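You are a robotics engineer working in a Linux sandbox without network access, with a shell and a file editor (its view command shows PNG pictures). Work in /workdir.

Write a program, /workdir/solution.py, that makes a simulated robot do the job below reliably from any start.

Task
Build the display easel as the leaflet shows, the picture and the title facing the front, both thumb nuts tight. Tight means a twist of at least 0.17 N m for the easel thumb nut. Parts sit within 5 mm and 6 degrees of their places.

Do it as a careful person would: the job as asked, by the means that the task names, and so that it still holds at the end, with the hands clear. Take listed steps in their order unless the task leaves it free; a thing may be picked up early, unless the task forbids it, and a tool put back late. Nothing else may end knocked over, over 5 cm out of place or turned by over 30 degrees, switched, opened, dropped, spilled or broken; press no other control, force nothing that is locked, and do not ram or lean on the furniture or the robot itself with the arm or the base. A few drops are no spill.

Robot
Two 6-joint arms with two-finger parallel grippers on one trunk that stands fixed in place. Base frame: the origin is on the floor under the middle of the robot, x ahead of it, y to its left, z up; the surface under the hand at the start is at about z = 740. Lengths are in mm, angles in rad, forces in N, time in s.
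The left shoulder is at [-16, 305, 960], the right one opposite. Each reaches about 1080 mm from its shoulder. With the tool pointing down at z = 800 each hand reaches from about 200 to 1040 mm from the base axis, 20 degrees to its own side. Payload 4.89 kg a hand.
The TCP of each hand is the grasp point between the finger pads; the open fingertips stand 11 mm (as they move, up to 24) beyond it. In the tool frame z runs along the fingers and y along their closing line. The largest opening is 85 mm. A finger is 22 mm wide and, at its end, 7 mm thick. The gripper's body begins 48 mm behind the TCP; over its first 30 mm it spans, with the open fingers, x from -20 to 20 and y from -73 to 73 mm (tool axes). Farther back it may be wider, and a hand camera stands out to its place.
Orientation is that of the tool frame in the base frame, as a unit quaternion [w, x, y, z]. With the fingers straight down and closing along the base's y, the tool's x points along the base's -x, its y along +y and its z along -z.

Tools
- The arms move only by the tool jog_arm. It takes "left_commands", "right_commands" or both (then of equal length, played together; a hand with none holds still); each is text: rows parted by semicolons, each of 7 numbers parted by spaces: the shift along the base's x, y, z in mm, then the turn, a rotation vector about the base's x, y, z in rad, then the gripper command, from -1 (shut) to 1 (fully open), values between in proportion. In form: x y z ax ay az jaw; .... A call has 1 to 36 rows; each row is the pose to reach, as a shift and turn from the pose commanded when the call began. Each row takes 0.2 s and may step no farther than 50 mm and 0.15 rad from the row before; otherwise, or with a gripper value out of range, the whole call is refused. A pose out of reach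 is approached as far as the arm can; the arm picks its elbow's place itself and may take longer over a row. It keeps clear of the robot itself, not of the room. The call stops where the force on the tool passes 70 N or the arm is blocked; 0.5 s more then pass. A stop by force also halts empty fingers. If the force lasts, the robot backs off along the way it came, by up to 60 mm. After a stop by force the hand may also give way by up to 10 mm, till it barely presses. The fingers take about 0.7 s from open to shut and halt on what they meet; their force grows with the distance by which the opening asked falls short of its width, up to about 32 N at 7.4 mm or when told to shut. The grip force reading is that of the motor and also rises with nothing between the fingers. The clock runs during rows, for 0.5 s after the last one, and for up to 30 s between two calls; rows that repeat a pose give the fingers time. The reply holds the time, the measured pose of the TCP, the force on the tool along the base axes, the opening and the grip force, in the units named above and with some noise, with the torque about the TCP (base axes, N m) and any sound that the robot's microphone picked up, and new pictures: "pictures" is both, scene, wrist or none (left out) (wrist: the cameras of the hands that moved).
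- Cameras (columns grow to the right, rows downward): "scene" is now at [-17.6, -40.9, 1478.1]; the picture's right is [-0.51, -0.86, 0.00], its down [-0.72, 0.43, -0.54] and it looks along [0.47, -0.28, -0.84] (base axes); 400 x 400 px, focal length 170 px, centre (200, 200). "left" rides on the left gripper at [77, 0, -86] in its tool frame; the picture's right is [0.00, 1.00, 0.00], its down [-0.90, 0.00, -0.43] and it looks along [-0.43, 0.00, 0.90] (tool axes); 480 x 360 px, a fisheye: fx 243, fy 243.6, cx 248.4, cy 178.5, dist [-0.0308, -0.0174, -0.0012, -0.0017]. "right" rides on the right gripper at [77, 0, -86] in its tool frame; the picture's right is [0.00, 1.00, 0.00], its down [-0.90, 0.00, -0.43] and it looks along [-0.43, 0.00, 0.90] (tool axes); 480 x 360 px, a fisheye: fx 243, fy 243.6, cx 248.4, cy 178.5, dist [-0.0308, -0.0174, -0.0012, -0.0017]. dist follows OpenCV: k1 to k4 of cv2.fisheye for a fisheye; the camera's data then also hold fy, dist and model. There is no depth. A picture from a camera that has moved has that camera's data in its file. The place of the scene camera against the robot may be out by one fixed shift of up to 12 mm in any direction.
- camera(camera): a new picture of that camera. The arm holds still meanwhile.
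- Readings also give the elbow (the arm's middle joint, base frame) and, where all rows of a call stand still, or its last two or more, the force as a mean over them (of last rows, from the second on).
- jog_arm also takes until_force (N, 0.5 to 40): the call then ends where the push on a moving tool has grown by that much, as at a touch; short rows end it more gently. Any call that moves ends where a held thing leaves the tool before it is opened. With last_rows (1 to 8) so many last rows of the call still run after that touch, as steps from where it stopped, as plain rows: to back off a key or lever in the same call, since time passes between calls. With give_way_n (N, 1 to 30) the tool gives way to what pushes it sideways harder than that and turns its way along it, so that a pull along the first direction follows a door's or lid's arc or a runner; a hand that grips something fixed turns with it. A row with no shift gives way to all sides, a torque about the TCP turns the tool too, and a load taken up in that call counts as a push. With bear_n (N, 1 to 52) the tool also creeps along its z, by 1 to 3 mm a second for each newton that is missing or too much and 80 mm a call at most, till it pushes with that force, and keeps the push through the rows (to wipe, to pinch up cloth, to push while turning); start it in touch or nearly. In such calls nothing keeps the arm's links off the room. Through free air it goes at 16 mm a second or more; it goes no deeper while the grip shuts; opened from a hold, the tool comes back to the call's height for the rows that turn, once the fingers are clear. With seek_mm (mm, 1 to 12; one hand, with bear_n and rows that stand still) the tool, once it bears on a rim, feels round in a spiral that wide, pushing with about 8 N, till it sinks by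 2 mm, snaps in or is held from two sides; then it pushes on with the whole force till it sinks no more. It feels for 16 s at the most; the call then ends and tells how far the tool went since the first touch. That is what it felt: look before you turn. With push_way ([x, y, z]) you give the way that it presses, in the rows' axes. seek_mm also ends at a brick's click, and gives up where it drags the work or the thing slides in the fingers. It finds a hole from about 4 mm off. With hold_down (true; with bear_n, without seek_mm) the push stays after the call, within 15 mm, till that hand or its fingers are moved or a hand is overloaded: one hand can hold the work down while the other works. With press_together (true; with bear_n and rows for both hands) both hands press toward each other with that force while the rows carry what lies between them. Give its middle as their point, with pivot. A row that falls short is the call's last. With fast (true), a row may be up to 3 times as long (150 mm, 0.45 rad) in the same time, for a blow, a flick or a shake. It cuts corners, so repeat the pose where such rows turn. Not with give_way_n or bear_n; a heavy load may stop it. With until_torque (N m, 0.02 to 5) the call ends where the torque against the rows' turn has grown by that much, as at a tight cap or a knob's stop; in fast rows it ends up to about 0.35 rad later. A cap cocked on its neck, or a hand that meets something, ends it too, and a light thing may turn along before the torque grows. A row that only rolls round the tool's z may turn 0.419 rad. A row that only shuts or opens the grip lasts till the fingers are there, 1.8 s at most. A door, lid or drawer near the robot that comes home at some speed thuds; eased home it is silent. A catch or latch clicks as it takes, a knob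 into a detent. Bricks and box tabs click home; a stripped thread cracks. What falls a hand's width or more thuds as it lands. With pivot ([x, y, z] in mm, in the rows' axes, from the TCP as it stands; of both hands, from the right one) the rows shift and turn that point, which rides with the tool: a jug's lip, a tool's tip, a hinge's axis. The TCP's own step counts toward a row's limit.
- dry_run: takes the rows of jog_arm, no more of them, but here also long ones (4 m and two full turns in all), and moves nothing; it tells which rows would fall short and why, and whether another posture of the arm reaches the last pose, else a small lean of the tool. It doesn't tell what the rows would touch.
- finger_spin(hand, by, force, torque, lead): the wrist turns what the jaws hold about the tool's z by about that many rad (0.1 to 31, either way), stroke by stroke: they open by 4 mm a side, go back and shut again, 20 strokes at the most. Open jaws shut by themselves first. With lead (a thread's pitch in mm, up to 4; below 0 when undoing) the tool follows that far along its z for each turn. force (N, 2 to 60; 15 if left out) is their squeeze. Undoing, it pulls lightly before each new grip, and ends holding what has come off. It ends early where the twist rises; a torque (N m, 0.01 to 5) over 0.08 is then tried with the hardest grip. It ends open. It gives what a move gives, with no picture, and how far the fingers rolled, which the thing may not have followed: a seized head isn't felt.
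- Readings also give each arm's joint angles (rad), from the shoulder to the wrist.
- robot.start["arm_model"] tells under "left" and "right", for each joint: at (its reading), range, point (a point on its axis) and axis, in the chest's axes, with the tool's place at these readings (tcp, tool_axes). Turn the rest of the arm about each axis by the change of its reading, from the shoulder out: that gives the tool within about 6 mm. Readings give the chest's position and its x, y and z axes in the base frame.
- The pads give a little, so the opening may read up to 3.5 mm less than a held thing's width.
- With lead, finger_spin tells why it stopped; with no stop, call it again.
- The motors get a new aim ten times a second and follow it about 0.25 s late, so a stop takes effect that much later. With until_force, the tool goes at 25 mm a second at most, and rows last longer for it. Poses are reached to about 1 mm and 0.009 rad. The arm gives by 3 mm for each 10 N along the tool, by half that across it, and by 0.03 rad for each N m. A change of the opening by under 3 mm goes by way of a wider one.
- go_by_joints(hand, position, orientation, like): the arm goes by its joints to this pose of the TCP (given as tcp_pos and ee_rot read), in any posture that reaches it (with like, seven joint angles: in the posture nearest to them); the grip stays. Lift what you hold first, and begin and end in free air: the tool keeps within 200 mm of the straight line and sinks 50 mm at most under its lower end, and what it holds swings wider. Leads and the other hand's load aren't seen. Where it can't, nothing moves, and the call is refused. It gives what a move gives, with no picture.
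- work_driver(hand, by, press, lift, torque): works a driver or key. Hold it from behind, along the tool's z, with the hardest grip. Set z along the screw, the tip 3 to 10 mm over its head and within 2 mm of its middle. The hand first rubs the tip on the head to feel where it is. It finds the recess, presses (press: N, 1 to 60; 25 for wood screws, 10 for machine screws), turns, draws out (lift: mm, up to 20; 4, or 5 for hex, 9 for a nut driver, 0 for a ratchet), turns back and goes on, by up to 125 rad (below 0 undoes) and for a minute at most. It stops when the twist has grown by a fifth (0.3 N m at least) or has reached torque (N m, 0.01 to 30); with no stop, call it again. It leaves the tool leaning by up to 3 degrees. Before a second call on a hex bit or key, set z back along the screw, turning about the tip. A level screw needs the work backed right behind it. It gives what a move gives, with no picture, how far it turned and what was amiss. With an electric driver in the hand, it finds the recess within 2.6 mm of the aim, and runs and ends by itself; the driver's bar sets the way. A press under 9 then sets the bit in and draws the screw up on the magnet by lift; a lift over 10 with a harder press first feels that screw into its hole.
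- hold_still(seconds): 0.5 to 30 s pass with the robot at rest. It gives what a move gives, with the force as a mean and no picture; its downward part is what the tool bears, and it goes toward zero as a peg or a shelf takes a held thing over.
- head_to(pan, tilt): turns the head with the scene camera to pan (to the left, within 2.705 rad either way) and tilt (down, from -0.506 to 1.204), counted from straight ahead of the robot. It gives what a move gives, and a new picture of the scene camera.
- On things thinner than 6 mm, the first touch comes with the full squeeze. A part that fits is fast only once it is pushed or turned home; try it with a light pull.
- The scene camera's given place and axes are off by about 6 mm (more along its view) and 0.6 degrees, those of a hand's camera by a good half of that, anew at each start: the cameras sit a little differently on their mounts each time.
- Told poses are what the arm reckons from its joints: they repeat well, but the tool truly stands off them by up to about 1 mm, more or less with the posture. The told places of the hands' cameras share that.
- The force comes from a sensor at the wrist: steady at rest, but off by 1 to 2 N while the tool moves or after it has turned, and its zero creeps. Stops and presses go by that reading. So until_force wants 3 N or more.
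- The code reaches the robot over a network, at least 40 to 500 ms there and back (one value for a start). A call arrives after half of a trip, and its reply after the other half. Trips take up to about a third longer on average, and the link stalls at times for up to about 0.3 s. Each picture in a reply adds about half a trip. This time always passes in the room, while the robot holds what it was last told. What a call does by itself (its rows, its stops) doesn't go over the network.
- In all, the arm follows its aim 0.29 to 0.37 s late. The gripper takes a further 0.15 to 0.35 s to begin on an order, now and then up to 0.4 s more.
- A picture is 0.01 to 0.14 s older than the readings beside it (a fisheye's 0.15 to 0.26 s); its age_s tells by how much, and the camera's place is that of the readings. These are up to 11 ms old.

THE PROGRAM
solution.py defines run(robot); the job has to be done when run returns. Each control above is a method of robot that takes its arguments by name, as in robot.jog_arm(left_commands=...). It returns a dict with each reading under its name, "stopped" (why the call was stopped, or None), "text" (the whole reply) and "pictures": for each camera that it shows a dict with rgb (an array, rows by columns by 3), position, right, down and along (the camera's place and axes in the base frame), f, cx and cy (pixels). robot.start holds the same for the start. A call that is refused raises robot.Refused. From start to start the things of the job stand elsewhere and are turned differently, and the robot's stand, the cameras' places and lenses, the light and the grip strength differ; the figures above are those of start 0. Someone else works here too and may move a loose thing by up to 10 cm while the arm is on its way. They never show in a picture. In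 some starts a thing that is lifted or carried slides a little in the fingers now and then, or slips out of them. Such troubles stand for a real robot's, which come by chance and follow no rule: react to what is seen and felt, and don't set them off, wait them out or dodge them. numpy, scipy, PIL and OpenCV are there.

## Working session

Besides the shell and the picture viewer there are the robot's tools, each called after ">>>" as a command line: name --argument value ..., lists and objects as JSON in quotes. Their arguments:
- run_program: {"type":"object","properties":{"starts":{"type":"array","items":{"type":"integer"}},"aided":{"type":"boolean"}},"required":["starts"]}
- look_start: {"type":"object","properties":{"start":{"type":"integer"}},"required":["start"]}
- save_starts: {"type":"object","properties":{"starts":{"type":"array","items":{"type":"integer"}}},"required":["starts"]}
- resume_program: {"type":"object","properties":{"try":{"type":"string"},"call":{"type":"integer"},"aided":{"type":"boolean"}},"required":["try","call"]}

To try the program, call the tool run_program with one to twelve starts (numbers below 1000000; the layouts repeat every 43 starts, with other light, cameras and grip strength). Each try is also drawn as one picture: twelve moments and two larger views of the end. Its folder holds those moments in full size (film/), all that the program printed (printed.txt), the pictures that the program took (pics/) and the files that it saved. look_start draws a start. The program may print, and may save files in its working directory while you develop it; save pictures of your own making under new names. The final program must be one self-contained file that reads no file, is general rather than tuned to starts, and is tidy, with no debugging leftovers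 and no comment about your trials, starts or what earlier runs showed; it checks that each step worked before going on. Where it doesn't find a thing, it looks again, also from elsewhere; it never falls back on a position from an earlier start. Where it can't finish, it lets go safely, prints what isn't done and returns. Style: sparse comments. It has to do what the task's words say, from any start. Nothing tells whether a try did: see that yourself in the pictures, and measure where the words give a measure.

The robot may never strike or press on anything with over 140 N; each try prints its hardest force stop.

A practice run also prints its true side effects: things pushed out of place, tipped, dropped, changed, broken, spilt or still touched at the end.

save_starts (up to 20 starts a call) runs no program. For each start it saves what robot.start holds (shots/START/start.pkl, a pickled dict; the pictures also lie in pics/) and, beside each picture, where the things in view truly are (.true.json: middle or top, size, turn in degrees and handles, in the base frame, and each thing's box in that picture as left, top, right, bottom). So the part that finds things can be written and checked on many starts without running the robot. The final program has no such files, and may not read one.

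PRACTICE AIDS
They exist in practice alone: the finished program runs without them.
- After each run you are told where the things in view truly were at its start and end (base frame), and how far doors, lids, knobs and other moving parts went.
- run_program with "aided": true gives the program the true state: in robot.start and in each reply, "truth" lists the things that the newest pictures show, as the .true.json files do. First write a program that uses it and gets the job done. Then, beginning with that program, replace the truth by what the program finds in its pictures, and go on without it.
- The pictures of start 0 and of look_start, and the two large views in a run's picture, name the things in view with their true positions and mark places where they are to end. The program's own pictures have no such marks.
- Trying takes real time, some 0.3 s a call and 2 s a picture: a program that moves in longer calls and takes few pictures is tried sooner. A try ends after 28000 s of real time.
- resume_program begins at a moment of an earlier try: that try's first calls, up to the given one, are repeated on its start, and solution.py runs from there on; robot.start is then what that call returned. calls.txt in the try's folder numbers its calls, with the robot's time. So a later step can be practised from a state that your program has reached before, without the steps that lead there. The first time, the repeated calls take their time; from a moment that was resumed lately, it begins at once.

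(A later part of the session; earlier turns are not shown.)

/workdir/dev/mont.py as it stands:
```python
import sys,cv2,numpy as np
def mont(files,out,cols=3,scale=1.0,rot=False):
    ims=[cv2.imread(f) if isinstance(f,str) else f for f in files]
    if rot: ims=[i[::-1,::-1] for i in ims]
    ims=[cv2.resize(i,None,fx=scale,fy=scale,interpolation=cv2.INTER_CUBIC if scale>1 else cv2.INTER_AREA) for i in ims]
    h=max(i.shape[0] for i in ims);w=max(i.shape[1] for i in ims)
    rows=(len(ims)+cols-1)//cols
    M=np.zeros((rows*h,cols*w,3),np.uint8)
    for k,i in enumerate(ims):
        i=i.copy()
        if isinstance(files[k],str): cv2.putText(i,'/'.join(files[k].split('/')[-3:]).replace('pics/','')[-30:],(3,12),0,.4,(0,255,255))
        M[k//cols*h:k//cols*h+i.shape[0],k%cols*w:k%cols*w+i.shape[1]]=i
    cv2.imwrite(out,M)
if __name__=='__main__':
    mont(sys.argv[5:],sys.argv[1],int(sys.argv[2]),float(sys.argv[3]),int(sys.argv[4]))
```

>>> run_program --starts '[205,202,215,216,217,218,219,220,221,222,223,224]' --aided true

```text
start 205: the program ran to its end; ended at 1344 s after 382 calls; force stops 0; side effects: none; picture: runs/031_start205/film.png
truly, at the start (base frame, mm): weighted easel plinth middle [657.0, 145.0, 755.0], turned -63.0 degrees; easel post middle [515.0, 245.0, 748.0], turned -43.0 degrees; tusk peg middle [380.0, 109.0, 745.0], turned 114.0 degrees; thick washer middle [536.0, -7.0, 743.0], turned 47.0 degrees; easel post middle [488.0, 295.0, 748.0], turned -39.0 degrees; tusk peg middle [326.0, 228.0, 745.0], turned -136.0 degrees; thick washer middle [643.0, -93.0, 743.0], turned 12.0 degrees; wide picture ledge middle [771.0, -7.0, 748.0], turned 45.0 degrees; display picture middle [430.0, 345.0, 796.0],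 turned 54.0 degrees; clamp bar middle [816.0, -62.0, 748.0], turned -141.0 degrees; head rail middle [844.0, -151.0, 746.0], turned 42.0 degrees; sloped title block middle [572.0, 22.0, 750.0], turned -53.0 degrees; easel thumb nut middle [576.0, -102.0, 747.0], turned 124.0 degrees; easel thumb nut middle [612.0, -40.0, 747.0], turned -157.0 degrees; grooved picture block middle [430.0, 345.0, 749.0], turned 54.0 degrees; easel leaflet middle [825.0, 296.0, 873.0], turned -46.0 degrees
truly, at the end (base frame, mm): weighted easel plinth middle [657.0, 145.0, 755.0], turned -63.0 degrees; easel post middle [706.0, 71.0, 864.0], turned -64.0 degrees; tusk peg middle [702.0, 69.0, 797.0], turned -63.0 degrees; easel post middle [626.0, 227.0, 864.0], turned -65.0 degrees; tusk peg middle [622.0, 226.0, 797.0], turned -64.0 degrees; thick washer middle [705.0, 71.0, 970.0], turned 24.0 degrees; wide picture ledge middle [666.0, 149.0, 810.0], turned 117.0 degrees; display picture middle [666.0, 148.0, 862.0], turned -63.0 degrees; clamp bar middle [666.0, 149.0, 914.0], turned -63.0 degrees; head rail middle [665.0, 149.0, 961.0], turned 118.0 degrees; sloped title block middle [624.0, 129.0, 776.0], turned -63.0 degrees; easel thumb nut middle [626.0, 227.0, 980.0], turned 173.0 degrees; easel thumb nut middle [706.0, 71.0, 980.0], turned -153.0 degrees
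left post: the post is not as it was
left post: the post is not as it was
left post: the post is not as it was
right thumb nut: bears a twist of 0.26 N m
left thumb nut: bears a twist of 0.25 N m
The easel is built.

start 202: the program ran to its end; ended at 1379 s after 383 calls; force stops 0; side effects: none; picture: runs/031_start202/film.png
truly, at the start (base frame, mm): weighted easel plinth middle [573.0, -304.0, 755.0], turned -91.0 degrees; easel post middle [494.0, -152.0, 748.0], turned -94.0 degrees; tusk peg middle [656.0, -210.0, 745.0], turned -180.0 degrees; thick washer middle [389.0, -52.0, 743.0], turned -77.0 degrees; easel post middle [550.0, -74.0, 748.0], turned -88.0 degrees; tusk peg middle [352.0, -236.0, 745.0], turned 97.0 degrees; thick washer middle [404.0, -205.0, 743.0], turned 94.0 degrees; wide picture ledge middle [554.0, -493.0, 748.0], turned 2.0 degrees; display picture middle [627.0, 9.0, 796.0], turned 8.0 degrees; clamp bar middle [547.0, -562.0, 748.0], turned -7.0 degrees; head rail middle [610.0, -632.0, 746.0], turned -6.0 degrees; sloped title block middle [472.0, -227.0, 750.0], turned -61.0 degrees; easel thumb nut middle [367.0, -346.0, 747.0], turned -39.0 degrees; easel thumb nut middle [418.0, -360.0, 747.0], turned 52.0 degrees; grooved picture block middle [627.0, 9.0, 749.0], turned 8.0 degrees
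truly, at the end (base frame, mm): weighted easel plinth middle [573.0, -304.0, 755.0], turned -91.0 degrees; easel post middle [582.0, -392.0, 864.0], turned -92.0 degrees; tusk peg middle [580.0, -216.0, 797.0], turned -91.0 degrees; thick washer middle [583.0, -217.0, 970.0], turned -116.0 degrees; easel post middle [584.0, -217.0, 864.0], turned -92.0 degrees; tusk peg middle [578.0, -392.0, 797.0], turned -91.0 degrees; thick washer middle [582.0, -392.0, 970.0], turned 94.0 degrees; wide picture ledge middle [583.0, -304.0, 810.0], turned 89.0 degrees; display picture middle [582.0, -304.0, 862.0], turned -91.0 degrees; clamp bar middle [583.0, -305.0, 914.0], turned -91.0 degrees; head rail middle [583.0, -304.0, 961.0], turned -90.0 degrees; sloped title block middle [537.0, -304.0, 776.0], turned -91.0 degrees; easel thumb nut middle [584.0, -217.0, 980.0], turned -43.0 degrees; easel thumb nut middle [582.0, -392.0, 980.0], turned 26.0 degrees
right peg: the peg is not as it was
ledge: the ledge slipped out of the fingers
clamp bar: the clamp bar slipped out of the fingers
right thumb nut: bears a twist of 0.25 N m
left thumb nut: bears a twist of 0.25 N m
title block: the title block slipped out of the fingers
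The easel is built.

start 215: the program ran to its end; ended at 1401 s after 382 calls; force stops 0; side effects: none; picture: runs/031_start215/film.png
truly, at the start (base frame, mm): weighted easel plinth middle [481.0, -324.0, 755.0], turned -92.0 degrees; easel post middle [442.0, -163.0, 748.0], turned -82.0 degrees; tusk peg middle [368.0, -244.0, 745.0], turned 67.0 degrees; thick washer middle [258.0, -72.0, 743.0], turned -149.0 degrees; easel post middle [430.0, -92.0, 748.0], turned -85.0 degrees; tusk peg middle [330.0, -523.0, 745.0], turned -8.0 degrees; thick washer middle [285.0, -238.0, 743.0], turned 87.0 degrees; wide picture ledge middle [229.0, -372.0, 748.0], turned 90.0 degrees; display picture middle [456.0, 6.0, 796.0], turned 16.0 degrees; clamp bar middle [434.0, -590.0, 748.0], turned -3.0 degrees; head rail middle [420.0, -653.0, 746.0], turned -7.0 degrees; sloped title block middle [321.0, -352.0, 750.0], turned -121.0 degrees; easel thumb nut middle [400.0, -503.0, 747.0], turned 127.0 degrees; easel thumb nut middle [380.0, -413.0, 747.0], turned -113.0 degrees; grooved picture block middle [456.0, 6.0, 749.0], turned 16.0 degrees; easel leaflet middle [685.0, -285.0, 873.0], turned -87.0 degrees
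truly, at the end (base frame, mm): weighted easel plinth middle [506.0, -325.0, 755.0], turned -72.0 degrees; easel post middle [490.0, -238.0, 864.0], turned -74.0 degrees; tusk peg middle [539.0, -407.0, 797.0], turned -73.0 degrees; easel post middle [542.0, -405.0, 864.0], turned -74.0 degrees; tusk peg middle [486.0, -239.0, 797.0], turned -73.0 degrees; thick washer middle [489.0, -238.0, 970.0], turned 103.0 degrees; wide picture ledge middle [516.0, -322.0, 810.0], turned 107.0 degrees; display picture middle [516.0, -322.0, 862.0], turned -72.0 degrees; clamp bar middle [516.0, -322.0, 914.0], turned -72.0 degrees; head rail middle [516.0, -321.0, 961.0], turned -72.0 degrees; sloped title block middle [472.0, -335.0, 776.0], turned -73.0 degrees; easel thumb nut middle [490.0, -238.0, 980.0], turned 153.0 degrees; easel thumb nut middle [542.0, -405.0, 980.0], turned -103.0 degrees
right thumb nut: bears a twist of 0.27 N m
left thumb nut: bears a twist of 0.26 N m
title block: the title block slipped out of the fingers
The easel is built.

start 216: the program ran to its end; ended at 1170 s after 321 calls; force stops 0; side effects: none; picture: runs/031_start216/film.png
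truly, at the start (base frame, mm): weighted easel plinth middle [648.0, 7.0, 755.0], turned -40.0 degrees; easel post middle [519.0, 101.0, 748.0], turned -45.0 degrees; tusk peg middle [639.0, -184.0, 745.0], turned 137.0 degrees; thick washer middle [759.0, -319.0, 743.0], turned -18.0 degrees; easel post middle [489.0, 132.0, 748.0], turned -45.0 degrees; tusk peg middle [410.0, -43.0, 745.0], turned -91.0 degrees; thick washer middle [497.0, -39.0, 743.0], turned -106.0 degrees; wide picture ledge middle [773.0, -169.0, 748.0], turned 46.0 degrees; display picture middle [396.0, 138.0, 796.0], turned 48.0 degrees; clamp bar middle [841.0, -181.0, 748.0], turned 45.0 degrees; head rail middle [878.0, -243.0, 746.0], turned 42.0 degrees; sloped title block middle [547.0, -86.0, 750.0], turned -18.0 degrees; easel thumb nut middle [589.0, -223.0, 747.0], turned 118.0 degrees; easel thumb nut middle [608.0, -155.0, 747.0], turned -144.0 degrees; grooved picture block middle [396.0, 138.0, 749.0], turned 48.0 degrees; easel leaflet middle [808.0, 171.0, 873.0], turned -42.0 degrees
truly, at the end (base frame, mm): weighted easel plinth middle [648.0, 7.0, 755.0], turned -40.0 degrees; easel post middle [722.0, -42.0, 864.0], turned -42.0 degrees; tusk peg middle [586.0, 69.0, 797.0], turned -41.0 degrees; thick washer middle [588.0, 71.0, 970.0], turned 46.0 degrees; easel post middle [588.0, 72.0, 864.0], turned -42.0 degrees; tusk peg middle [720.0, -45.0, 797.0], turned -41.0 degrees; thick washer middle [722.0, -42.0, 970.0], turned -42.0 degrees; wide picture ledge middle [655.0, 14.0, 810.0], turned 140.0 degrees; display picture middle [654.0, 14.0, 862.0], turned -40.0 degrees; clamp bar middle [655.0, 15.0, 914.0], turned -40.0 degrees; head rail middle [654.0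, 14.0, 961.0], turned -40.0 degrees; sloped title block middle [626.0, -20.0, 776.0], turned -41.0 degrees; easel thumb nut middle [588.0, 71.0, 980.0], turned 119.0 degrees; easel thumb nut middle [722.0, -42.0, 980.0], turned -147.0 degrees
ledge: the fingers met something on the way to the ledge
right thumb nut: bears a twist of 0.28 N m
left thumb nut: bears a twist of 0.35 N m
top of the frame: it stood 2.3 mm off its place
The easel is built.

start 217: the program ran to its end; ended at 1194 s after 309 calls; force stops 0; side effects: none; picture: runs/031_start217/film.png
truly, at the start (base frame, mm): weighted easel plinth middle [654.0, -350.0, 755.0], turned -80.0 degrees; easel post middle [582.0, -183.0, 748.0], turned -91.0 degrees; tusk peg middle [492.0, -409.0, 745.0], turned 127.0 degrees; thick washer middle [539.0, -68.0, 743.0], turned -37.0 degrees; easel post middle [590.0, -138.0, 748.0], turned -91.0 degrees; tusk peg middle [464.0, -340.0, 745.0], turned 28.0 degrees; thick washer middle [509.0, -684.0, 743.0], turned -64.0 degrees; wide picture ledge middle [561.0, -541.0, 748.0], turned 2.0 degrees; display picture middle [692.0, -65.0, 796.0], turned 27.0 degrees; clamp bar middle [600.0, -608.0, 748.0], turned -3.0 degrees; head rail middle [735.0, -669.0, 746.0], turned 1.0 degrees; sloped title block middle [542.0, -317.0, 750.0], turned -79.0 degrees; easel thumb nut middle [542.0, -481.0, 747.0], turned 63.0 degrees; easel thumb nut middle [434.0, -454.0, 747.0], turned 72.0 degrees; grooved picture block middle [692.0, -65.0, 749.0], turned 27.0 degrees
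truly, at the end (base frame, mm): weighted easel plinth middle [654.0, -350.0, 755.0], turned -80.0 degrees; easel post middle [679.0, -435.0, 864.0], turned -81.0 degrees; tusk peg middle [646.0, -262.0, 797.0], turned -80.0 degrees; thick washer middle [679.0, -435.0, 970.0], turned -57.0 degrees; easel post middle [649.0, -262.0, 864.0], turned -82.0 degrees; tusk peg middle [676.0, -436.0, 797.0], turned -81.0 degrees; thick washer middle [649.0, -262.0, 970.0], turned -23.0 degrees; wide picture ledge middle [664.0, -348.0, 810.0], turned -80.0 degrees; display picture middle [664.0, -348.0, 862.0], turned -80.0 degrees; clamp bar middle [664.0, -349.0, 914.0], turned -80.0 degrees; head rail middle [663.0, -349.0, 961.0], turned -80.0 degrees; sloped title block middle [618.0, -356.0, 776.0], turned -80.0 degrees; easel thumb nut middle [679.0, -435.0, 980.0], turned 74.0 degrees; easel thumb nut middle [649.0, -262.0, 980.0], turned 72.0 degrees
right post: the fingers met something on the way to the post
right thumb nut: bears a twist of 0.26 N m
left thumb nut: bears a twist of 0.29 N m
The easel is built.

start 218: the program ran to its end; ended at 1362 s after 343 calls; force stops 0; side effects: none; picture: runs/031_start218/film.png
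truly, at the start (base frame, mm): weighted easel plinth middle [647.0, -428.0, 755.0], turned 102.0 degrees; easel post middle [604.0, -235.0, 748.0], turned -89.0 degrees; tusk peg middle [459.0, -318.0, 745.0], turned -48.0 degrees; thick washer middle [515.0, -149.0, 743.0], turned 13.0 degrees; easel post middle [589.0, -195.0, 748.0], turned -90.0 degrees; tusk peg middle [402.0, -433.0, 745.0], turned 131.0 degrees; thick washer middle [533.0, -330.0, 743.0], turned -73.0 degrees; wide picture ledge middle [560.0, -604.0, 748.0], turned 4.0 degrees; display picture middle [649.0, -139.0, 796.0], turned 7.0 degrees; clamp bar middle [591.0, -677.0, 748.0], turned 3.0 degrees; head rail middle [561.0, -750.0, 746.0], turned 8.0 degrees; sloped title block middle [537.0, -411.0, 750.0], turned -81.0 degrees; easel thumb nut middle [475.0, -431.0, 747.0], turned 54.0 degrees; easel thumb nut middle [504.0, -515.0, 747.0], turned 120.0 degrees; grooved picture block middle [649.0, -139.0, 749.0], turned 7.0 degrees; easel leaflet middle [844.0, -415.0, 873.0], turned -90.0 degrees
truly, at the end (base frame, mm): weighted easel plinth middle [647.0, -429.0, 755.0], turned -98.0 degrees; easel post middle [645.0, -518.0, 864.0], turned -99.0 degrees; tusk peg middle [642.0, -517.0, 797.0], turned -99.0 degrees; thick washer middle [670.0, -344.0, 970.0], turned -31.0 degrees; easel post middle [670.0, -344.0, 864.0], turned -100.0 degrees; tusk peg middle [667.0, -343.0, 797.0], turned -99.0 degrees; thick washer middle [645.0, -518.0, 970.0], turned -75.0 degrees; wide picture ledge middle [657.0, -431.0, 810.0], turned -98.0 degrees; display picture middle [657.0, -431.0, 862.0], turned -98.0 degrees; clamp bar middle [657.0, -431.0, 914.0], turned -98.0 degrees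; head rail middle [657.0, -431.0, 961.0], turned -98.0 degrees; sloped title block middle [612.0, -424.0, 776.0], turned -99.0 degrees; easel thumb nut middle [670.0, -344.0, 980.0], turned 45.0 degrees; easel thumb nut middle [645.0, -517.0, 980.0], turned 114.0 degrees
right post: the post slipped out of the fingers
right thumb nut: bears a twist of 0.26 N m
left thumb nut: bears a twist of 0.25 N m
title block: the title block slipped out of the fingers
The easel is built.

start 219: the program ran to its end; ended at 751 s after 175 calls; force stops 0; side effects: none; picture: runs/031_start219/film.png
truly, at the start (base frame, mm): weighted easel plinth middle [526.0, -344.0, 755.0], turned 77.0 degrees; easel post middle [496.0, -179.0, 748.0], turned -91.0 degrees; tusk peg middle [404.0, -299.0, 745.0], turned 26.0 degrees; thick washer middle [309.0, -344.0, 743.0], turned 112.0 degrees; easel post middle [489.0, -145.0, 748.0], turned -90.0 degrees; tusk peg middle [344.0, -530.0, 745.0], turned 3.0 degrees; thick washer middle [307.0, -259.0, 743.0], turned -136.0 degrees; wide picture ledge middle [484.0, -540.0, 748.0], turned 0.0 degrees; display picture middle [404.0, -82.0, 796.0], turned -19.0 degrees; clamp bar middle [386.0, -614.0, 748.0], turned -172.0 degrees; head rail middle [640.0, -651.0, 746.0], turned 169.0 degrees; sloped title block middle [418.0, -395.0, 750.0], turned -97.0 degrees; easel thumb nut middle [328.0, -465.0, 747.0], turned 104.0 degrees; easel thumb nut middle [314.0, -421.0, 747.0], turned 83.0 degrees; grooved picture block middle [404.0, -82.0, 749.0], turned -19.0 degrees; easel leaflet middle [727.0, -325.0, 873.0], turned -90.0 degrees
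truly, at the end (base frame, mm): weighted easel plinth middle [512.0, -329.0, 765.0], turned -134.0 degrees; easel post middle [496.0, -179.0, 748.0], turned -91.0 degrees; tusk peg middle [404.0, -299.0, 745.0], turned 26.0 degrees; thick washer middle [309.0, -344.0, 743.0], turned 112.0 degrees; easel post middle [489.0, -145.0, 748.0], turned -90.0 degrees; tusk peg middle [344.0, -530.0, 745.0], turned 3.0 degrees; thick washer middle [307.0, -259.0, 743.0], turned -136.0 degrees; wide picture ledge middle [484.0, -540.0, 748.0], turned 0.0 degrees; display picture middle [404.0, -82.0, 796.0], turned -19.0 degrees; clamp bar middle [386.0, -614.0, 748.0], turned -172.0 degrees; head rail middle [640.0, -651.0, 746.0], turned 169.0 degrees; sloped title block middle [405.0, -402.0, 750.0], turned -95.0 degrees; easel thumb nut middle [328.0, -465.0, 747.0], turned 104.0 degrees; easel thumb nut middle [314.0, -421.0, 747.0], turned 83.0 degrees
plinth: the plinth slipped out of the fingers
plinth: the plinth is not as it was
plinth: the plinth is not as it was
plinth: the plinth is not as it was
plinth: the plinth is not as it was
plinth: the plinth is not as it was
plinth: the plinth is not as it was
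plinth: the plinth is not as it was
plinth: the plinth is not as it was
plinth: the plinth is not as it was
plinth: the plinth is not as it was
plinth: the plinth is not as it was
Stopped: the plinth could not be put in its place. Not done: plinth, small parts, right post, left post, right peg, left peg, ledge, picture, clamp bar, head rail, right washer, left washer, right thumb nut, left thumb nut, top of the frame, title block.

start 220: the program ran to its end; ended at 1166 s after 321 calls; force stops 0; side effects: none; picture: runs/031_start220/film.png
truly, at the start (base frame, mm): weighted easel plinth middle [630.0, 82.0, 755.0], turned -40.0 degrees; easel post middle [509.0, 182.0, 748.0], turned -45.0 degrees; tusk peg middle [529.0, -123.0, 745.0], turned 94.0 degrees; thick washer middle [412.0, 70.0, 743.0], turned 113.0 degrees; easel post middle [476.0, 211.0, 748.0], turned -48.0 degrees; tusk peg middle [352.0, 99.0, 745.0], turned 45.0 degrees; thick washer middle [623.0, 225.0, 743.0], turned -114.0 degrees; wide picture ledge middle [775.0, -75.0, 748.0], turned 43.0 degrees; display picture middle [438.0, 275.0, 796.0], turned 40.0 degrees; clamp bar middle [709.0, -243.0, 748.0], turned -52.0 degrees; head rail middle [874.0, -138.0, 746.0], turned 38.0 degrees; sloped title block middle [580.0, -16.0, 750.0], turned -31.0 degrees; easel thumb nut middle [591.0, -143.0, 747.0], turned -10.0 degrees; easel thumb nut middle [640.0, -82.0, 747.0], turned 118.0 degrees; grooved picture block middle [438.0, 275.0, 749.0], turned 40.0 degrees; easel leaflet middle [804.0, 238.0, 873.0], turned -42.0 degrees
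truly, at the end (base frame, mm): weighted easel plinth middle [630.0, 82.0, 755.0], turned -40.0 degrees; easel post middle [703.0, 33.0, 864.0], turned -40.0 degrees; tusk peg middle [567.0, 144.0, 797.0], turned -40.0 degrees; thick washer middle [703.0, 33.0, 970.0], turned 117.0 degrees; easel post middle [570.0, 146.0, 864.0], turned -42.0 degrees; tusk peg middle [702.0, 30.0, 797.0], turned -40.0 degrees; thick washer middle [570.0, 146.0, 970.0], turned -78.0 degrees; wide picture ledge middle [637.0, 89.0, 810.0], turned -40.0 degrees; display picture middle [637.0, 89.0, 862.0], turned -41.0 degrees; clamp bar middle [637.0, 89.0, 914.0], turned -41.0 degrees; head rail middle [637.0, 90.0, 961.0], turned -41.0 degrees; sloped title block middle [607.0, 54.0, 776.0], turned -40.0 degrees; easel thumb nut middle [703.0, 33.0, 980.0], turned -18.0 degrees
right thumb nut: bears a twist of 0.26 N m
left thumb nut: bears a twist of 0.25 N m
The easel is built.

start 221: the program ran to its end; ended at 1419 s after 393 calls; force stops 0; side effects: none; picture: runs/031_start221/film.png
truly, at the start (base frame, mm): weighted easel plinth middle [544.0, -362.0, 755.0], turned -90.0 degrees; easel post middle [493.0, -198.0, 748.0], turned -89.0 degrees; tusk peg middle [346.0, -325.0, 745.0], turned 109.0 degrees; thick washer middle [333.0, -475.0, 743.0], turned -92.0 degrees; easel post middle [404.0, -157.0, 748.0], turned -89.0 degrees; tusk peg middle [335.0, -222.0, 745.0], turned 151.0 degrees; thick washer middle [329.0, -382.0, 743.0], turned 172.0 degrees; wide picture ledge middle [492.0, -530.0, 748.0], turned -2.0 degrees; display picture middle [571.0, -66.0, 796.0], turned -15.0 degrees; clamp bar middle [439.0, -607.0, 748.0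], turned -173.0 degrees; head rail middle [419.0, -693.0, 746.0], turned 175.0 degrees; sloped title block middle [392.0, -397.0, 750.0], turned -102.0 degrees; easel thumb nut middle [329.0, -432.0, 747.0], turned 81.0 degrees; easel thumb nut middle [439.0, -351.0, 747.0], turned 113.0 degrees; grooved picture block middle [571.0, -66.0, 749.0], turned -15.0 degrees; easel leaflet middle [749.0, -329.0, 873.0], turned -91.0 degrees
truly, at the end (base frame, mm): weighted easel plinth middle [544.0, -362.0, 755.0], turned -90.0 degrees; easel post middle [554.0, -450.0, 864.0], turned -91.0 degrees; easel post middle [553.0, -275.0, 864.0], turned -92.0 degrees; tusk peg middle [551.0, -450.0, 797.0], turned -90.0 degrees; thick washer middle [553.0, -275.0, 970.0], turned 174.0 degrees; wide picture ledge middle [553.0, -362.0, 810.0], turned 90.0 degrees; display picture middle [554.0, -362.0, 862.0], turned -90.0 degrees; clamp bar middle [554.0, -363.0, 914.0], turned 90.0 degrees; head rail middle [553.0, -362.0, 961.0], turned 91.0 degrees; sloped title block middle [508.0, -363.0, 776.0], turned -90.0 degrees; easel thumb nut middle [553.0, -275.0, 980.0], turned 67.0 degrees; easel thumb nut middle [554.0, -450.0, 980.0], turned 69.0 degrees
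right peg: the peg is not as it was
head rail: the head rail slipped out of the fingers
right washer: the washer slipped out of the fingers
right thumb nut: bears a twist of 0.30 N m
left thumb nut: bears a twist of 0.26 N m
title block: the title block slipped out of the fingers
The easel is built.

start 222: the program ran to its end; ended at 1211 s after 310 calls; force stops 0; side effects: none; picture: runs/031_start222/film.png
truly, at the start (base frame, mm): weighted easel plinth middle [688.0, 145.0, 755.0], turned -42.0 degrees; easel post middle [527.0, 223.0, 748.0], turned -36.0 degrees; tusk peg middle [387.0, 128.0, 745.0], turned 9.0 degrees; thick washer middle [628.0, 69.0, 743.0], turned 109.0 degrees; easel post middle [508.0, 296.0, 748.0], turned -52.0 degrees; tusk peg middle [462.0, 26.0, 745.0], turned -126.0 degrees; thick washer middle [606.0, -76.0, 743.0], turned 4.0 degrees; wide picture ledge middle [744.0, -35.0, 748.0], turned 46.0 degrees; display picture middle [393.0, 307.0, 796.0], turned 28.0 degrees; clamp bar middle [823.0, -52.0, 748.0], turned 48.0 degrees; head rail middle [881.0, -124.0, 746.0], turned 48.0 degrees; sloped title block middle [545.0, 51.0, 750.0], turned -55.0 degrees; easel thumb nut middle [582.0, -5.0, 747.0], turned 102.0 degrees; easel thumb nut middle [656.0, -38.0, 747.0], turned 152.0 degrees; easel leaflet middle [848.0, 259.0, 873.0], turned -42.0 degrees; grooved picture block middle [393.0, 307.0, 749.0], turned 28.0 degrees
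truly, at the end (base frame, mm): weighted easel plinth middle [688.0, 145.0, 755.0], turned -42.0 degrees; easel post middle [630.0, 211.0, 864.0], turned -44.0 degrees; tusk peg middle [758.0, 91.0, 797.0], turned -42.0 degrees; thick washer middle [629.0, 211.0, 970.0], turned 114.0 degrees; easel post middle [760.0, 94.0, 864.0], turned -43.0 degrees; tusk peg middle [627.0, 208.0, 797.0], turned -41.0 degrees; thick washer middle [760.0, 93.0, 970.0], turned 97.0 degrees; wide picture ledge middle [695.0, 152.0, 810.0], turned 138.0 degrees; display picture middle [694.0, 152.0, 862.0], turned -41.0 degrees; clamp bar middle [695.0, 152.0, 914.0], turned 138.0 degrees; head rail middle [694.0, 152.0, 961.0], turned -42.0 degrees; sloped title block middle [664.0, 119.0, 776.0], turned -42.0 degrees; easel thumb nut middle [760.0, 94.0, 980.0], turned 159.0 degrees; easel thumb nut middle [630.0, 211.0, 980.0], turned 163.0 degrees
clamp bar: the clamp bar is not as it was
head rail: the fingers missed the head rail
right thumb nut: bears a twist of 0.27 N m
left thumb nut: bears a twist of 0.26 N m
The easel is built.

start 223: the program ran to its end; ended at 1215 s after 339 calls; force stops 0; side effects: none; picture: runs/031_start223/film.png
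truly, at the start (base frame, mm): weighted easel plinth middle [689.0, 149.0, 755.0], turned -37.0 degrees; easel post middle [511.0, 238.0, 748.0], turned -42.0 degrees; tusk peg middle [524.0, 73.0, 745.0], turned -38.0 degrees; thick washer middle [655.0, -43.0, 743.0], turned -81.0 degrees; easel post middle [491.0, 272.0, 748.0], turned -45.0 degrees; tusk peg middle [411.0, 90.0, 745.0], turned -126.0 degrees; thick washer middle [659.0, -156.0, 743.0], turned -90.0 degrees; wide picture ledge middle [769.0, -6.0, 748.0], turned 44.0 degrees; display picture middle [440.0, 352.0, 796.0], turned 69.0 degrees; clamp bar middle [824.0, -41.0, 748.0], turned 40.0 degrees; head rail middle [883.0, -113.0, 746.0], turned 51.0 degrees; sloped title block middle [540.0, 150.0, 750.0], turned -65.0 degrees; easel thumb nut middle [555.0, -66.0, 747.0], turned 54.0 degrees; easel thumb nut middle [617.0, 34.0, 747.0], turned 3.0 degrees; easel leaflet middle [809.0, 304.0, 873.0], turned -47.0 degrees; grooved picture block middle [440.0, 352.0, 749.0], turned 69.0 degrees
truly, at the end (base frame, mm): weighted easel plinth middle [689.0, 149.0, 755.0], turned -37.0 degrees; easel post middle [765.0, 103.0, 864.0], turned -38.0 degrees; tusk peg middle [763.0, 101.0, 797.0], turned -38.0 degrees; thick washer middle [765.0, 104.0, 970.0], turned 47.0 degrees; easel post middle [625.0, 210.0, 864.0], turned -39.0 degrees; tusk peg middle [623.0, 208.0, 797.0], turned -39.0 degrees; thick washer middle [625.0, 209.0, 970.0], turned 43.0 degrees; wide picture ledge middle [695.0, 156.0, 810.0], turned 143.0 degrees; display picture middle [696.0, 156.0, 862.0], turned -37.0 degrees; clamp bar middle [696.0, 156.0, 914.0], turned -37.0 degrees; head rail middle [694.0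, 157.0, 961.0], turned -37.0 degrees; sloped title block middle [668.0, 120.0, 776.0], turned -37.0 degrees; easel thumb nut middle [765.0, 104.0, 980.0], turned 120.0 degrees; easel thumb nut middle [625.0, 210.0, 980.0], turned 14.0 degrees
right washer: the washer is not as it was
right thumb nut: bears a twist of 0.26 N m
left thumb nut: bears a twist of 0.25 N m
The easel is built.

start 224: the program ran to its end; ended at 1350 s after 356 calls; force stops 0; side effects: none; picture: runs/031_start224/film.png
truly, at the start (base frame, mm): weighted easel plinth middle [689.0, 139.0, 755.0], turned -43.0 degrees; easel post middle [528.0, 239.0, 748.0], turned -51.0 degrees; tusk peg middle [341.0, 192.0, 745.0], turned 171.0 degrees; thick washer middle [677.0, 22.0, 743.0], turned -129.0 degrees; easel post middle [503.0, 289.0, 748.0], turned -44.0 degrees; tusk peg middle [553.0, 41.0, 745.0], turned 67.0 degrees; thick washer middle [631.0, -91.0, 743.0], turned -96.0 degrees; wide picture ledge middle [771.0, -7.0, 748.0], turned 45.0 degrees; display picture middle [415.0, 332.0, 796.0], turned 7.0 degrees; clamp bar middle [762.0, -141.0, 748.0], turned 45.0 degrees; head rail middle [927.0, -54.0, 746.0], turned 43.0 degrees; sloped title block middle [525.0, 122.0, 750.0], turned -59.0 degrees; easel thumb nut middle [616.0, 20.0, 747.0], turned 118.0 degrees; easel thumb nut middle [660.0, -26.0, 747.0], turned 158.0 degrees; grooved picture block middle [415.0, 332.0, 749.0], turned 7.0 degrees; easel leaflet middle [845.0, 261.0, 873.0], turned -42.0 degrees
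truly, at the end (base frame, mm): weighted easel plinth middle [689.0, 139.0, 755.0], turned -43.0 degrees; easel post middle [760.0, 86.0, 864.0], turned -44.0 degrees; tusk peg middle [629.0, 203.0, 797.0], turned -43.0 degrees; thick washer middle [631.0, 205.0, 970.0], turned -126.0 degrees; easel post middle [631.0, 206.0, 864.0], turned -45.0 degrees; tusk peg middle [757.0, 83.0, 797.0], turned -43.0 degrees; thick washer middle [760.0, 87.0, 970.0], turned -4.0 degrees; wide picture ledge middle [696.0, 146.0, 810.0], turned -43.0 degrees; display picture middle [695.0, 146.0, 862.0], turned -43.0 degrees; clamp bar middle [696.0, 146.0, 914.0], turned -43.0 degrees; head rail middle [695.0, 146.0, 961.0], turned 138.0 degrees; sloped title block middle [664.0, 113.0, 776.0], turned -43.0 degrees; easel thumb nut middle [760.0, 87.0, 980.0], turned 155.0 degrees; easel thumb nut middle [632.0, 205.0, 980.0], turned 167.0 degrees
head rail: the head rail is not as it was
right thumb nut: bears a twist of 0.25 N m
left thumb nut: bears a twist of 0.30 N m
The easel is built.
```

```bash
cd /workdir; sed -n 3,22p runs/031_start219/log.txt | cut -c1-170; grep -A22 "^== 1 " runs/031_start205/log.txt | cut -c1-130; cd runs/031_start219/pics; python3 /workdir/dev/mont.py /workdir/tmp/a.png 3 0.8 1 $(ls *.png | tail -3); sed -n 140,165p /workdir/src/e_find.py
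```

```text
stock (15, 'MISS', [], 'FALSE', [])
== -2 plinth call 6 t 17.7
confirm #7 plinth [0.1 0.6 0.1] 0.98 333 q 0.84/178 0.64/115 true[0.3 0.1 1.3] y-0 t0
rearrange plinth left carry [-0.  -0.   1.3] [  -0.   -0. -160.]
confirm #9 plinth [0.4 0.7 0.3] 0.99 323 q 0.88/188 0.67/119 true[-0.5  0.4  1. ] y-0 t0
 shut #12 l [ 511.4 -340.5  778.2] w 81.4 F [-6.9, 5.2, 6.7] M [-0.18, -0.25, -0.14]
 STOP #15 l [ 534.5 -342.8  850.3] w 69.1 F [0.8, 4.7, 6.0] M [-0.82, 0.25, -0.31] stopped in row 7 (left hand): the held thing left the tool; the commanded pose is now t
TROUBLE the plinth slipped out of the fingers #16
stock (14, 'MISS', ['plinth', 'title block'], 'FALSE', [('plinth', array([ 512.6, -328.8,  755. ]))])
stock (14, 'MISS', ['plinth', 'title block'], 'FALSE', [('plinth', array([ 512.6, -328.8,  755. ]))])
confirm #26 plinth [-1.   0.5 -0.1] 0.62 331 q 0.51/70 0.42/41 true[ 0.2  0.8 10. ] y1 t5
rearrange plinth left carry [-0. -0.  0.] [ 0. -0. 60.]
confirm #29 plinth [ 1.2 -5.   0.3] 0.27 327 q 0.23/-21 0.25/-16 true[2.5 3.6 9.8] y-0 t5
stock (14, 'MISS', ['plinth', 'title block'], 'FALSE', [('plinth', array([ 511.6, -328.3,  755. ]))])
stock (14, 'MISS', ['plinth', 'title block'], 'FALSE', [('plinth', array([ 511.6, -328.3,  755. ]))])
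TROUBLE the plinth is not as it was #38
confirm #39 plinth [-0.3 -0.1 -0.1] 0.62 331 q 0.51/69 0.42/39 true[-0.1  0.9 10.1] y1 t5
rearrange plinth left carry [-0.  -0.   0.1] [ 0. -0. 60.]
confirm #42 plinth [0.2 1.  0.2] 0.38 319 q 0.31/4 0.24/-20 true[0.8 1.5 9.9] y1 t5
stock (14, 'MISS', ['plinth', 'title block'], 'FALSE', [('plinth', array([ 512.7, -328.6,  755.2]))])
== 1 left post call 25 t 83.2
rearrange post right carry [ 0.  -0.  -0.2] [  0.  -0. -20.]
confirm #27 post [ 0.4 -0.7  0. ] 0.91 126 q 0.86/82 0.71/44 true[-0.6  0.2  0.3] y-0 t90
TROUBLE the post is not as it was #27
stock (14, 'MISS', ['thumb nut'], 'FALSE', [])
rearrange post right carry [ 0.  -0.  -0.4] [  0.   0. -20.]
confirm #39 post [-0.3 -0.5 -0.1] 0.91 126 q 0.87/88 0.70/43 true[-0.4  0.4  0.4] y-0 t90
TROUBLE the post is not as it was #39
stock (15, 'MISS', [], 'FALSE', [])
rearrange post right carry [0.  0.  0.8] [  0.   0. -20.]
confirm #48 post [ 0.5 -0.1  0.1] 0.89 106 q 0.88/71 0.66/42 true[-0.8 -0.7 -1.1] y-0 t90
TROUBLE the post is not as it was #48
stock (14, 'MISS', ['thumb nut'], 'FALSE', [])
site 0.93 547 true[-0.5 -0.3  0.7] y-0 t0
confirm #61 post [-0.1  0.2 -0. ] 1.00 148 q 0.95/111 0.80/72 true[-0.1  0.6 -0.2] y-0 t90
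 shut #67 l [486.4 293.5 767.8] w 15.9 F [0.2, -0.2, 0.7] M [0.05, 0.01, 0.0]
 plinth [-0.2  0.  -0. ] 0.12 0.94 213 true[-0.3 -0.3  0.7] y-0 t0
 plinth [-0.1  0.2 -0. ] 0.22 0.92 442 true[-0.4 -0.5  0.7] y-0 t0
 dab [0. 0.] miss [0.7 0.2] stop 0.1 0.2 [ 0.2 -0.5  0.2] True true[ 0.6 -0.2 -1. ] y-0 t0
 plinth [ 0.   0.5 -0. ] 0.10 0.75 439 true[-0.6 -0.7  0.7] y-0 t0
 seen #77 [ 0.  -1.2  0. ] [ 0.1 -0.   0.4] max 0.1 0.87 316 true[ 0.4 -0.6 -1. ] y-0 t0
== 2 right peg call 77 t 261.8
confirm #79 peg [ 0.3 -0.1 -0. ] 0.86 71 q 0.73/31 true[0.3 0.2 0. ] y-0 t0


def top_hue(shape, T):
    return PICTURE_FACES if lies_flat(shape, T) else HUES[shape]


def has_hue(body, view):
    low, high = body.shape.boxes[0]
    inside = low + (high - low) * list(itertools.product((0.25, 0.42, 0.58, 0.75), repeat=3))
    at = view.pixels(view.project(put(body.place(view), inside)))
    return (shows(view, top_hue(body.shape, body.T))[at] - 0.2) @ view.clear[at] >= 0


def uncovered(view, bodies):
    """The clear pixels that show none of the bodies."""
    mask = view.clear.astype(np.uint8)
    for body in bodies:
        for low, high in body.shape.boxes:
            cuts = [itertools.pairwise(np.linspace(a, b, 2 + int((b - a) / 60))) for a, b in zip(low, high)]
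            blocks = [list(itertools.product(*block)) for block in itertools.product(*cuts)]
            for uv in view.project(put(body.place(view), blocks)):
                if np.ptp(uv, axis=0).max() < 400:
                    cv2.fillConvexPoly(mask, cv2.convexHull(np.round(uv).astype(np.int32)), 0)
    return mask
```

View /workdir/tmp/a.png

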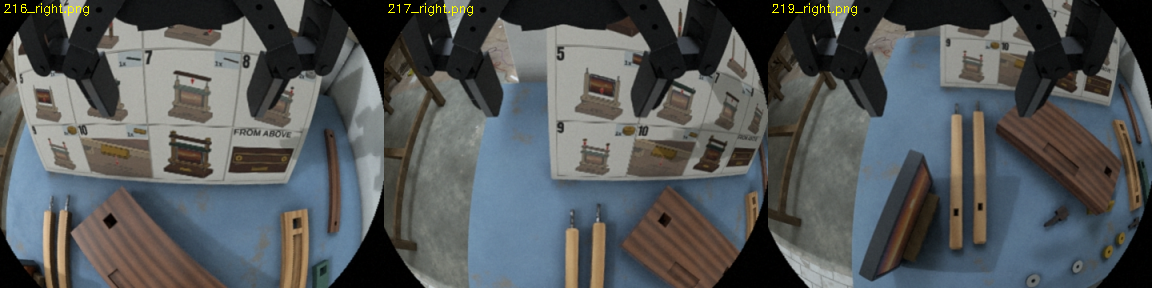

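```bash
cd /workdir; for s in 202 215 218 221; do grep -B7 "TROUBLE the title" runs/031_start$s/log.txt | grep -E "shut|inhand|STOP|rearr" | cut -c1-135; done; grep -n "LIES" -A4 src/e_find.py | head -12; grep -n "class Body" -A18 src/c_vision.py; grep -h -B3 "TROUBLE the fingers m" runs/031_start2{16,17,22}/log.txt | cut -c1-130
```

```text
 shut #344 r [ 470.3 -228.2  766.3] w 64.1 F [-0.4, -1.3, 1.7] M [0.19, 0.01, 0.03]
 STOP #346 r [ 534.  -302.7  825.9] w 52.4 F [0.3, 0.4, 1.0] M [-0.02, 0.1, 0.0] stopped in row 10 (right hand): the held thing left th
rearrange title block right carry [-0.   0.   0.1] [ -0.  -0. -60.]
 shut #343 r [ 323.7 -347.3  767. ] w 18.1 F [0.9, 0.4, 0.0] M [-0.04, 0.12, -0.02]
 STOP #344 r [ 324.5 -347.7  802.3] w 0.0 F [0.1, 0.1, -0.5] M [-0.02, 0.02, -0.02] stopped in row 8 (right hand): the held thing left 
 shut #316 r [ 534.7 -411.2  765.7] w 64.0 F [0.4, -0.3, 0.8] M [0.06, 0.04, 0.02]
 STOP #317 r [ 534.5 -411.1  800.7] w 52.0 F [-0.2, -0.2, 0.3] M [0.0, -0.05, -0.03] stopped in row 8 (right hand): the held thing left
rearrange title block left carry [-0.   0.   0.2] [ -0.   0. -40.]
 shut #351 l [ 391.2 -398.1  765.1] w 18.0 F [-0.1, -0.3, 0.6] M [0.03, -0.03, 0.0]
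 shut #365 r [ 392.5 -396.6  766.3] w 64.1 F [0.2, -0.3, 0.6] M [0.06, 0.0, 0.02]
 STOP #367 r [ 505.4 -362.4  823.7] w 51.9 F [-2.2, 0.1, -1.9] M [0.03, -0.37, -0.02] stopped in row 15 (right hand): the held thing le
123:LIES = {PLINTH: [UPRIGHT], PICTURE: [UPRIGHT, ON_BACK, ON_END], POST: [ON_BACK, ON_END],
124-        LEDGE: [UPRIGHT, OVER, ON_FRONT, ON_END], CLAMP: [UPRIGHT, OVER, ON_FRONT, ON_END],
125-        RAIL: [UPRIGHT, ON_FRONT, ON_END], TITLE: [UPRIGHT, ON_BACK, (130.6, 0, 0)],
126-        NUT: [UPRIGHT, OVER, ON_FRONT], PEG: [UPRIGHT, ON_END, ON_FRONT], WASHER: [UPRIGHT, ON_FRONT]}
127-LOPSIDED = PLINTH, POST, TITLE
--
297:    for lie in LIES[shape][:None if tumbled else 1]:
298-        maps = [(v, shows(v, top_hue(shape, turned(np.multiply(lie, DEG)))), valid) for v, valid in masks]
299-        for colour, T in candidates(shape, lie, maps, table, plinth, count + (10 if shape is WASHER else 2)):
300-            bodies = [Body(shape, T)]
301-            if shape in LOPSIDED or lie in (ON_FRONT, ON_END):
21:class Body:
22-    """A shape at a pose: in the base frame or, while it is held, in the tool frame."""
23-
24-    def __init__(self, shape, T, held=False):
25-        self.shape, self.T, self.held = shape, T, held
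26-        self.match = self.seen = self.quality = 0.0
27-
28-    def place(self, view):
29-        return view.tool @ self.T if self.held else self.T
30-
31-    @property
32-    def middle(self):
33-        return put(self.T, self.shape.middle)
34-
35-
36-class Camera:
37-    def __init__(self, mount):
38-        self.told = self.mount = mount
39-        self.gain = np.ones(3)
 seen #77 [-0.  -1.1 -0.8] [1.5 0.1 0. ] max 1.2 0.87 73 true[-0.1 -1.2 -0.7] y0 t3
== 4 ledge call 77 t 239.2
confirm #78 ledge [-0.3  0.7  0.3] 1.00 326 q 0.92/201 true[0.5 0.4 0.1] y0 t0
TROUBLE the fingers met something on the way to the ledge #83
--
== -1 small parts call 7 t 38.9
== 0 right post call 7 t 38.9
confirm #9 post [-0.  -0.5 -0. ] 1.00 146 q 0.96/110 0.82/74 true[ 0.4  0.3 -0.4] y-0 t90
TROUBLE the fingers met something on the way to the post #13
--
confirm #137 head rail [-0.3  1.3 -0.3] 0.94 186 q 0.85/103 true[-0.4 -0.3  0.3] y0 t0
 shut #140 l [ 739.  -159.   765.3] w 24.0 F [-0.2, -0.3, -0.1] M [0.07, -0.02, 0.0]
 missed 0.37402982328564066 10.69433438352116
TROUBLE the fingers missed the head rail #142
```

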